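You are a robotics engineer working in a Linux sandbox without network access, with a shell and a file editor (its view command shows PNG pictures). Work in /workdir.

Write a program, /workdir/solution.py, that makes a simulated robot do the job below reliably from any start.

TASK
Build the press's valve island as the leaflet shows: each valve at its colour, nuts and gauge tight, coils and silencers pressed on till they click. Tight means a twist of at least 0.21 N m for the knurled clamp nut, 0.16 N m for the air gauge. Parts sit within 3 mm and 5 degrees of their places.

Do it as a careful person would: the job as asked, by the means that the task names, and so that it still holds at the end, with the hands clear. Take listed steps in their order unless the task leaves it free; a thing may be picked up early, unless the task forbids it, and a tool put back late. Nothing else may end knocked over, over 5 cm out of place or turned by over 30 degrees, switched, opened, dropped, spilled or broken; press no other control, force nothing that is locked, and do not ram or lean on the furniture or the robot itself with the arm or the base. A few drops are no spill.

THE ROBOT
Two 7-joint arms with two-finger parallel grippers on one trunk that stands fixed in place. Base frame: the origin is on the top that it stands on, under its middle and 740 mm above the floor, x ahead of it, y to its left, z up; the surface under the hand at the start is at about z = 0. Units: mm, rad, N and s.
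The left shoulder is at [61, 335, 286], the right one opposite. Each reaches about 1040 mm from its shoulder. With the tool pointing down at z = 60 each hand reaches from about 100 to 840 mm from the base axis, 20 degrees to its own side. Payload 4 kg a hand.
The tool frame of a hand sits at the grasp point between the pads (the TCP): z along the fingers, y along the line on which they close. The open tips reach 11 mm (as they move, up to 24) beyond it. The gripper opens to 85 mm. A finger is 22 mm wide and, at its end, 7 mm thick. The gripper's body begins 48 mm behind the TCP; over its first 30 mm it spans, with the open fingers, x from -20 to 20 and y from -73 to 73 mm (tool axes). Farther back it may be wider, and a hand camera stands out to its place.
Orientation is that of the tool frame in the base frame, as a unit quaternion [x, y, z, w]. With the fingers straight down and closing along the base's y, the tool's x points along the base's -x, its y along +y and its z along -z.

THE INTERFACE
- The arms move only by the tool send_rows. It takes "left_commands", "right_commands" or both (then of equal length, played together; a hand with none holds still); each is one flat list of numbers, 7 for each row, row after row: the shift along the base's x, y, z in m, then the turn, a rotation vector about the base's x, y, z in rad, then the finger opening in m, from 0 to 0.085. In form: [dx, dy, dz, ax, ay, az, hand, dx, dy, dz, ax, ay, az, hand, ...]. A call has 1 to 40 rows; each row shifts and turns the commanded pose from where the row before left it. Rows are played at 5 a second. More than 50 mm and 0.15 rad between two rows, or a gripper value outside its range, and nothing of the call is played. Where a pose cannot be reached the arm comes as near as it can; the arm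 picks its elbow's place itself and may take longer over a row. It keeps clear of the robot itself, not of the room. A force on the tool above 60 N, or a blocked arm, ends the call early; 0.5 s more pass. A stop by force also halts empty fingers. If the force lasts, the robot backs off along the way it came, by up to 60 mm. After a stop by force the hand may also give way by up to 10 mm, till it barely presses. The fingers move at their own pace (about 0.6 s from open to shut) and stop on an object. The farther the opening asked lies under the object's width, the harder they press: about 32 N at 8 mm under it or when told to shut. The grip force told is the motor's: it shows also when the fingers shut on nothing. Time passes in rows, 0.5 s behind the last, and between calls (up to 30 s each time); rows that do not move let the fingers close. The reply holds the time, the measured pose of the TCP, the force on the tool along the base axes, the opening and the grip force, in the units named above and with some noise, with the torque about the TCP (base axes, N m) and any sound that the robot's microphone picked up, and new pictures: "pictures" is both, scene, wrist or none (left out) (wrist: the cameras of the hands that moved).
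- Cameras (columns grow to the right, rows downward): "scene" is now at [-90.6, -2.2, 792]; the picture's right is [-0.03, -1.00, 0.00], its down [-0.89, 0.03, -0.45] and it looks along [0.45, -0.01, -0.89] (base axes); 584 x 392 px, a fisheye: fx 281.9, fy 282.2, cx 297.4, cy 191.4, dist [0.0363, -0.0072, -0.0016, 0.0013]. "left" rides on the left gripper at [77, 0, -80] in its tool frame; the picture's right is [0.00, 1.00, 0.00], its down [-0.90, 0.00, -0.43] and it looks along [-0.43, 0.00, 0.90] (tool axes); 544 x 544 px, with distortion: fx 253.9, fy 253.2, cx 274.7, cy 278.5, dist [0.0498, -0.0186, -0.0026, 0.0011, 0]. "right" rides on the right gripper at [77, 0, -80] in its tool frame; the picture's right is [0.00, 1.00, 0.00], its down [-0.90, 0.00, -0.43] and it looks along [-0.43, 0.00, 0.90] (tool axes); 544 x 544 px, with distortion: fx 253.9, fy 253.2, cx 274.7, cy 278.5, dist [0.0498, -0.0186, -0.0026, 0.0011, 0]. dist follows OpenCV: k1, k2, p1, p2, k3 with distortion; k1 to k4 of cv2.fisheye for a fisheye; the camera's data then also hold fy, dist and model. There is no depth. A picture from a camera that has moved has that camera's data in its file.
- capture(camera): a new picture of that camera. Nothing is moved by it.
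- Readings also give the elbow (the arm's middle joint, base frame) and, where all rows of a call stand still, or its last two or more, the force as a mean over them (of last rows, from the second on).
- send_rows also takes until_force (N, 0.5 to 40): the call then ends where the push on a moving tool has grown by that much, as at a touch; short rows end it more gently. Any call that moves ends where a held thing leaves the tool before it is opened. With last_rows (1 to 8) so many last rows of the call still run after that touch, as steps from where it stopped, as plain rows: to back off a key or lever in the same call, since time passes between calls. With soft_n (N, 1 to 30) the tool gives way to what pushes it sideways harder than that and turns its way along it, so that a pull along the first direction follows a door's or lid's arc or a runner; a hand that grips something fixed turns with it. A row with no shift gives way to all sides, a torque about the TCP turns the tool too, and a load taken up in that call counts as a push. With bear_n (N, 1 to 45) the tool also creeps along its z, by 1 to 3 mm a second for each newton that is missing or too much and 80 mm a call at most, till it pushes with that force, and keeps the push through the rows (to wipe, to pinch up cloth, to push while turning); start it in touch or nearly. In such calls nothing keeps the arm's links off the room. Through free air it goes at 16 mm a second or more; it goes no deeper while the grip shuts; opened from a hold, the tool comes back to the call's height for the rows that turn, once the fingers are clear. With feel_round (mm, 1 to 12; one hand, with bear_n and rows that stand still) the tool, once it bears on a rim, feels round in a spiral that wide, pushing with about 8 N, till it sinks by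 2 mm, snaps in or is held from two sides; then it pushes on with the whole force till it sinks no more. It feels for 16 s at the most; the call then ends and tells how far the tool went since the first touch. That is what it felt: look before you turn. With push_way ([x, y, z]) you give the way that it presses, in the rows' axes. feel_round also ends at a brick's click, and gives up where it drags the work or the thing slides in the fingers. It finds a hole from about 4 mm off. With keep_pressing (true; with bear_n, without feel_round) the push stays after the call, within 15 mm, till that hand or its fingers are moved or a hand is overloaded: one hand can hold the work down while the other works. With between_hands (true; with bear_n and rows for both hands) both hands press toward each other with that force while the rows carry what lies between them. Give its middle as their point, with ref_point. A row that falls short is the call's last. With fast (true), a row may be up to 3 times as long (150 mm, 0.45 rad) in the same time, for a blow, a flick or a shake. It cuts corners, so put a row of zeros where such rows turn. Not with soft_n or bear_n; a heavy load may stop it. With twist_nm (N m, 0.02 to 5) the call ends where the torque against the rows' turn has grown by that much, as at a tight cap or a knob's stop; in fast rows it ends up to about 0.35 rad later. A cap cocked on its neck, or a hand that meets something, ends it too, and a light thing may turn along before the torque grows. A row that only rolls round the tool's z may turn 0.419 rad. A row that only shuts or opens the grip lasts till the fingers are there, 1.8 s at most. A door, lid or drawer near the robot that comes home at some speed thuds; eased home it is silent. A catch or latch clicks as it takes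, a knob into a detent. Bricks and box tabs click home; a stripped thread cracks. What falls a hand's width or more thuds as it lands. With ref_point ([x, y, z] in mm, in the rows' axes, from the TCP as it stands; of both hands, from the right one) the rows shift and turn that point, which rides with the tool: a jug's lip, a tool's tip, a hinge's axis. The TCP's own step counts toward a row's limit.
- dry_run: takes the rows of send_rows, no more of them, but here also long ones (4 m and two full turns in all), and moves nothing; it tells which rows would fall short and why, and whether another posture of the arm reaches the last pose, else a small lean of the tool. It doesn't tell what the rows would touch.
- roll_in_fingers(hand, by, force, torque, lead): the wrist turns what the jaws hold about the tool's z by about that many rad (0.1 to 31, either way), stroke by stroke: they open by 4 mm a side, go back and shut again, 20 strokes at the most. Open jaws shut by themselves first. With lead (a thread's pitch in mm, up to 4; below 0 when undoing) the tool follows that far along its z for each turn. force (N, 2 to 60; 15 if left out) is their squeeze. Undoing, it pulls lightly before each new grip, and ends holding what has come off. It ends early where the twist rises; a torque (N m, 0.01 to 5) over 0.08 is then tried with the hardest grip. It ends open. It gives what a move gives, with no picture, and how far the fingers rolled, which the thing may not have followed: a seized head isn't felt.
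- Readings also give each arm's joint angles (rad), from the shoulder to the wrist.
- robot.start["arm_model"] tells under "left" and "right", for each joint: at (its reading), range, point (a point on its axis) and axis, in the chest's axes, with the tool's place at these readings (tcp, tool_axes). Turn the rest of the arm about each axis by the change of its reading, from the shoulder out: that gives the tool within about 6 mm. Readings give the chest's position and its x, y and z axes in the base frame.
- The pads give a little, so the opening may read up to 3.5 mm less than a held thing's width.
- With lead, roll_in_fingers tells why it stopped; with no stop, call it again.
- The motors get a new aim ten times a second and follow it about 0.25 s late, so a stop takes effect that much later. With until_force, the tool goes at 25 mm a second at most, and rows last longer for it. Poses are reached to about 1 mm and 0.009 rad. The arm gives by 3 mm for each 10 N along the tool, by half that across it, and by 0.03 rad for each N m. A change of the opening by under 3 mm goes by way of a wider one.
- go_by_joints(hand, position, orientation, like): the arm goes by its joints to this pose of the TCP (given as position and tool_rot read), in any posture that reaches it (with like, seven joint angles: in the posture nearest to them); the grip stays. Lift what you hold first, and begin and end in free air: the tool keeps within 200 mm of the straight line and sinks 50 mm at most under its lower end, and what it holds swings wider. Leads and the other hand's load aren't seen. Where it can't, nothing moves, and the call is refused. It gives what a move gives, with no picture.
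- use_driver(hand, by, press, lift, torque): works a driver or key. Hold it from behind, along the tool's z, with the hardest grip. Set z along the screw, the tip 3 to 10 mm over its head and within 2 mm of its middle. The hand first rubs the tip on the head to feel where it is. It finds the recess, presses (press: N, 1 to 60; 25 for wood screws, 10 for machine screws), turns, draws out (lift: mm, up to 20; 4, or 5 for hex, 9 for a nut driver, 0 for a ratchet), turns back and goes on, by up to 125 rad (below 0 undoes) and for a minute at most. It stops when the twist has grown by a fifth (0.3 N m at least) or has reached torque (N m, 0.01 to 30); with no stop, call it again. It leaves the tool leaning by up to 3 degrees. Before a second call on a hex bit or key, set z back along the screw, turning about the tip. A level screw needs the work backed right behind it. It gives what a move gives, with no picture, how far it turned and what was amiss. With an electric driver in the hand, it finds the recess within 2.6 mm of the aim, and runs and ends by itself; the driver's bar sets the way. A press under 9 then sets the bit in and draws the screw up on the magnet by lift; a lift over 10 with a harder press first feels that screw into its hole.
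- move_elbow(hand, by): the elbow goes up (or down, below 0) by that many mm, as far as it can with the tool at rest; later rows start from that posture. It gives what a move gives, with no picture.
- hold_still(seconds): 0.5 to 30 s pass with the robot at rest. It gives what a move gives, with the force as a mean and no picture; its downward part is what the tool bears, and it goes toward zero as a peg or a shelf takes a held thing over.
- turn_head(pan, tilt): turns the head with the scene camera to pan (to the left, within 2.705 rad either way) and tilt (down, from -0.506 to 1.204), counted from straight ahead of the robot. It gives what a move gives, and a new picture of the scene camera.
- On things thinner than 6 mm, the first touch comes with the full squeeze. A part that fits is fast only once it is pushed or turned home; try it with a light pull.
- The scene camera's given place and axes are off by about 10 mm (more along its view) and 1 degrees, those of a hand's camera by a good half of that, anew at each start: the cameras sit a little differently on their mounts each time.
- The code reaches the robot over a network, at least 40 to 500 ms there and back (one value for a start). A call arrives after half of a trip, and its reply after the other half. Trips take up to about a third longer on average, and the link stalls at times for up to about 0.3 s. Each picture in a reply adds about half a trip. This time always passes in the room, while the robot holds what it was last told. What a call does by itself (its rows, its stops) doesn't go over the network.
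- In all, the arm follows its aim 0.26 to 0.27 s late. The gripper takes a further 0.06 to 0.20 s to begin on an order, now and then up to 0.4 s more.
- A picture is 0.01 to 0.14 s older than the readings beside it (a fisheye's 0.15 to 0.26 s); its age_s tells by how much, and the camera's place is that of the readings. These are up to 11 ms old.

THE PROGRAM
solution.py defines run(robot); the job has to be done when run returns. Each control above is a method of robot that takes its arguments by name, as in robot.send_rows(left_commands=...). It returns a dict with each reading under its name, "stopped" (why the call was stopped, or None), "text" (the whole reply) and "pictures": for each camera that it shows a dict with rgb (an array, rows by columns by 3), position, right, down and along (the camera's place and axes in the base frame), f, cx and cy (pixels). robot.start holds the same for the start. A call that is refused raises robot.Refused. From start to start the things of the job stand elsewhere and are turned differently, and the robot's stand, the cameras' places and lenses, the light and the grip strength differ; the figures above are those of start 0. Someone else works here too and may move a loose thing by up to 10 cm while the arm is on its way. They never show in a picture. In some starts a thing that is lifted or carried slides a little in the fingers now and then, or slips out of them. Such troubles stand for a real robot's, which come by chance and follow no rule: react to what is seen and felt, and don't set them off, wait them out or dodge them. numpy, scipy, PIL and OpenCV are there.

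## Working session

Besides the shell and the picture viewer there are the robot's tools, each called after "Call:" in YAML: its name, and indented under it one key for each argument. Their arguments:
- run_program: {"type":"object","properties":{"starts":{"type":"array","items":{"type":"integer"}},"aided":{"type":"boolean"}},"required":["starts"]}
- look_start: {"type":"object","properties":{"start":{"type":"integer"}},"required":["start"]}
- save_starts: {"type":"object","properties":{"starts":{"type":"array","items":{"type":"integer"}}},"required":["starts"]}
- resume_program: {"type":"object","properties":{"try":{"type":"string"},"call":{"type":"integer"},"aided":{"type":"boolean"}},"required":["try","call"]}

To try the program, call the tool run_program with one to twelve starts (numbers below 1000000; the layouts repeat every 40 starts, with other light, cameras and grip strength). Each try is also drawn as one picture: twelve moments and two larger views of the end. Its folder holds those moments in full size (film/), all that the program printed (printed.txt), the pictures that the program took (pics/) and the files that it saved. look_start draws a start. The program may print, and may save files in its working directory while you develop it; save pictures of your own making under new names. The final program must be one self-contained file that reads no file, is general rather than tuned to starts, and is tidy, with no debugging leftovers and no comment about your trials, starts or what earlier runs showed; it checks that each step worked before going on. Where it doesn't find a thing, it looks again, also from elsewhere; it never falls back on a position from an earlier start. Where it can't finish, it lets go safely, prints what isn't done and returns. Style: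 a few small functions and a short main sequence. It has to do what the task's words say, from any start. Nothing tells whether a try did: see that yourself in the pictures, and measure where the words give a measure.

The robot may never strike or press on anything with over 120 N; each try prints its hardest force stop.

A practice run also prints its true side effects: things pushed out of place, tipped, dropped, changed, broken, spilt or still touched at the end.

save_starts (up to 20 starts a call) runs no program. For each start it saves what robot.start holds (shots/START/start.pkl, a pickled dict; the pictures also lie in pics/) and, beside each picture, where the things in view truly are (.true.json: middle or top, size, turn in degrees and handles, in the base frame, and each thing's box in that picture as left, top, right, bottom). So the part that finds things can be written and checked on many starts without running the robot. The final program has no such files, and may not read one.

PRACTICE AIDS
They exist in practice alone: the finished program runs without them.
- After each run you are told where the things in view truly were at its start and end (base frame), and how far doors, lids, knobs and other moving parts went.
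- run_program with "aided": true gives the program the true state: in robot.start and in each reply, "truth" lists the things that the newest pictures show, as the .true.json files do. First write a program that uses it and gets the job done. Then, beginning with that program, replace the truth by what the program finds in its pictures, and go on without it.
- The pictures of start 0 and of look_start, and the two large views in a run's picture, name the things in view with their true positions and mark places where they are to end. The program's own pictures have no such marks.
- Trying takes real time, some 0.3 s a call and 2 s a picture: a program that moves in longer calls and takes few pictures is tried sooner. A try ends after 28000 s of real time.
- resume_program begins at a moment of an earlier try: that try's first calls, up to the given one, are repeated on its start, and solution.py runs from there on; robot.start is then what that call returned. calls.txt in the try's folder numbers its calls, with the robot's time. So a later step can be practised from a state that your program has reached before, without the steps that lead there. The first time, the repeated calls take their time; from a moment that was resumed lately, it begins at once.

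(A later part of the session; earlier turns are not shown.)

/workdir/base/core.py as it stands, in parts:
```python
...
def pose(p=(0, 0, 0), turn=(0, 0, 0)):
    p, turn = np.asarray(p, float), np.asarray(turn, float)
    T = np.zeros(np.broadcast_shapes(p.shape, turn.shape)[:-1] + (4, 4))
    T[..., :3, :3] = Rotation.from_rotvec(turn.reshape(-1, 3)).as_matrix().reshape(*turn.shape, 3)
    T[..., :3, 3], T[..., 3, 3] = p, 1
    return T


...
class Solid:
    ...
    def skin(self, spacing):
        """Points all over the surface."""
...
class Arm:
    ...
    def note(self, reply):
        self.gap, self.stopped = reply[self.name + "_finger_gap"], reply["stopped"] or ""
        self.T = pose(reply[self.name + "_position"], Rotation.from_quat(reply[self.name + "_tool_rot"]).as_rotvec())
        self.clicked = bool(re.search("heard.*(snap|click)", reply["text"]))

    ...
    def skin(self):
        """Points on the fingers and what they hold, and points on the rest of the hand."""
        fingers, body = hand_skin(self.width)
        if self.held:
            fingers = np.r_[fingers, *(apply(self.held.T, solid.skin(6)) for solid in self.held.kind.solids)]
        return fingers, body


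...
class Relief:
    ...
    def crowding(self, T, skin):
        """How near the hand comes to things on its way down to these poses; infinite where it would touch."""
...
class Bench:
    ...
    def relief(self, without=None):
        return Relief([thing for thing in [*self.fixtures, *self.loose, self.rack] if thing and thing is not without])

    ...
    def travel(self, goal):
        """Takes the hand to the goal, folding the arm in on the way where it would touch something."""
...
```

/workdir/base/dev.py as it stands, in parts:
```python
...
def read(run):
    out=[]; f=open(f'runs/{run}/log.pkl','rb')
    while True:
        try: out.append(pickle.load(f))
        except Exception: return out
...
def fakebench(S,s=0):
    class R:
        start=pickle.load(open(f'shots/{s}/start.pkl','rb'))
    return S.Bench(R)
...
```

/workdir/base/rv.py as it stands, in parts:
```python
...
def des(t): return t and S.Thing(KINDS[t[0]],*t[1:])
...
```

```bash
cd /workdir && ln -sfn /workdir/shots base/shots && cat > t53.py <<'P'
"replay travels against the path rule"
from rv import *
import glob,collections
cnt=collections.Counter()
for run in sorted(p.split('/')[1] for p in glob.glob('runs/'+sys.argv[1])):
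    L=read(run); st=None; prev=None; i=0; b=fakebench(S)
    while i<len(L):
        l=L[i]
        if l.get('state') and l['state']['manifold'] is not None: st=l['state']
        if l['call']=='go_by_joints' and 'travel' in l['stack'] and st and prev:
            j=i
            while j+1<len(L) and L[j+1]['call']=='go_by_joints' and L[j+1]['kw']['hand']==l['kw']['hand'] and L[j+1]['stack'][:2]==l['stack'][:2]: j+=1
            k=L[j]['kw']; goal=S.pose(k['position'],Rotation.from_quat(k['orientation']).as_rotvec())
            b.manifold,b.leaflet,b.rack=st['manifold'],st['leaflet'],des(st['rack']); b.loose,b.fitted=[des(t) for t in st['loose']],[des(t) for t in st['fitted']]
            a=b.arm=b.arms[k['hand']=='right']; a.note(prev['r']); a.held=None; a.width=max(a.gap-10,0); legs=[]; a.swing=lambda *x: legs.append(x); a.settle=lambda *x: None
            try: b.travel(goal); cnt['ok']+=1
            except S.Blocked:
                cnt['blocked']+=1; r=b.relief(); print(run[4:],l['n'],l['stack'][:2],k['hand'][0],a.T[:3,3].round(),goal[:3,3].round(),r.crowding(np.array([a.T,goal]),a.skin()))
            i=j; l=L[j]
        if l['call']!='fit': prev=l
        i+=1
print(cnt)
P
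(cd base && python3 t25.py '021_*' 260 > ../o2.txt 2>&1); tail -1 o2.txt; diff <(grep -v '^$' o2.txt | cut -d' ' -f1-4) <(grep -v '^$' o1.txt | cut -d' ' -f1-4) | grep '^[<>]'; python3 t53.py '022_*' | cut -c1-150
```

```text
Still running in the background as job /tmp/bash_jobs.1000/6bb3693fe8aa (pid 11105).
```

```bash
J=/tmp/bash_jobs.1000/6bb3693fe8aa; cat $J/rc 2>/dev/null; cat $J/stdout; tail -5 $J/stderr
```

```text
0
Counter({'ok': 915, 'false': 20, 'miss': 18})
< start1 #33 MISS throttle
> start12 #32 FALSE coil
> start12 #38 FALSE coil
< start13 #39 MISS blue
> start13 #39 FALSE coil
> start13 #41 FALSE coil
< start13 #102 MISS throttle
> start13 #107 FALSE coil
> start25 #35 LEAN throttle
> start25 #47 MISS white
> start25 #175 FALSE clamp
> start26 #38 FALSE coil
> start28 #33 FALSE coil
> start6 #52 FALSE coil
> start6 #52 MISS black
< Counter({'ok': 915, 'false': 20,
> Counter({'ok': 970, 'false': 29,
start49 511 ['aim_camera', 'travel'] r [203. -21. 340.] [ 25.   9. 340.] [ 0. inf]
start49 526 ['travel', 'swing'] r [107.   8. 340.] [ 25.   9. 340.] [0.3 inf]
start49 544 ['search', 'aim_camera'] l [-75. 182. 260.] [352. 400. 260.] [0. 0.]
start62 386 ['aim_camera', 'travel'] l [250.  49. 340.] [ 91.  -9. 340.] [ 0. inf]
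start62 393 ['search', 'aim_camera'] r [ -47. -407.  253.] [ 663. -119.  260.] [ 0. inf]
start62 399 ['search', 'aim_camera'] l [176. 650. 340.] [660. 148. 260.] [ 0. inf]
start62 545 ['search', 'aim_camera'] r [ 176. -650.  340.] [621. -77. 260.] [ 0. inf]
start62 550 ['aim_camera', 'travel'] r [177. -10. 340.] [ 43.  10. 340.] [ 0. inf]
start62 559 ['aim_camera', 'travel'] l [256.  52. 340.] [ 85.  -9. 340.] [ 0. inf]
start62 560 ['search', 'aim_camera'] l [ 85.  -9. 340.] [595. 198. 260.] [inf inf]
start62 614 ['search', 'aim_camera'] l [158. 646. 260.] [677. 180. 260.] [ 0. inf]
start62 636 ['search', 'aim_camera'] r [ 176. -649.  340.] [622. -91. 260.] [ 0. inf]
start62 648 ['aim_camera', 'travel'] r [182. -12. 340.] [ 12.   7. 340.] [ 0. inf]
start62 660 ['search', 'aim_camera'] r [ 225. -313.  259.] [ -56. -231.  231.] [0. 0.]
start62 665 ['search', 'aim_camera'] r [ -56. -231.  232.] [ 627. -553.  260.] [0. 0.]
start62 696 ['aim_camera', 'travel'] r [202. -21. 340.] [ 26.   9. 340.] [ 0. inf]
start62 723 ['search', 'aim_camera'] r [ 176. -650.  340.] [646. -49. 260.] [ 0. inf]
start62 733 ['search', 'aim_camera'] l [176. 650. 340.] [653. 327. 152.] [ 0. inf]
start69 507 ['aim_camera', 'travel'] r [ -13. -128.  246.] [ 196. -100.  288.] [0. 0.]
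start69 519 ['aim_camera', 'travel'] l [-19. 172. 260.] [-57.  98. 306.] [ 0. inf]
start69 668 ['search', 'aim_camera'] r [ -68. -250.  235.] [ 159. -554.  260.] [0. 0.]
Counter({'ok': 1208, 'blocked': 21})
```

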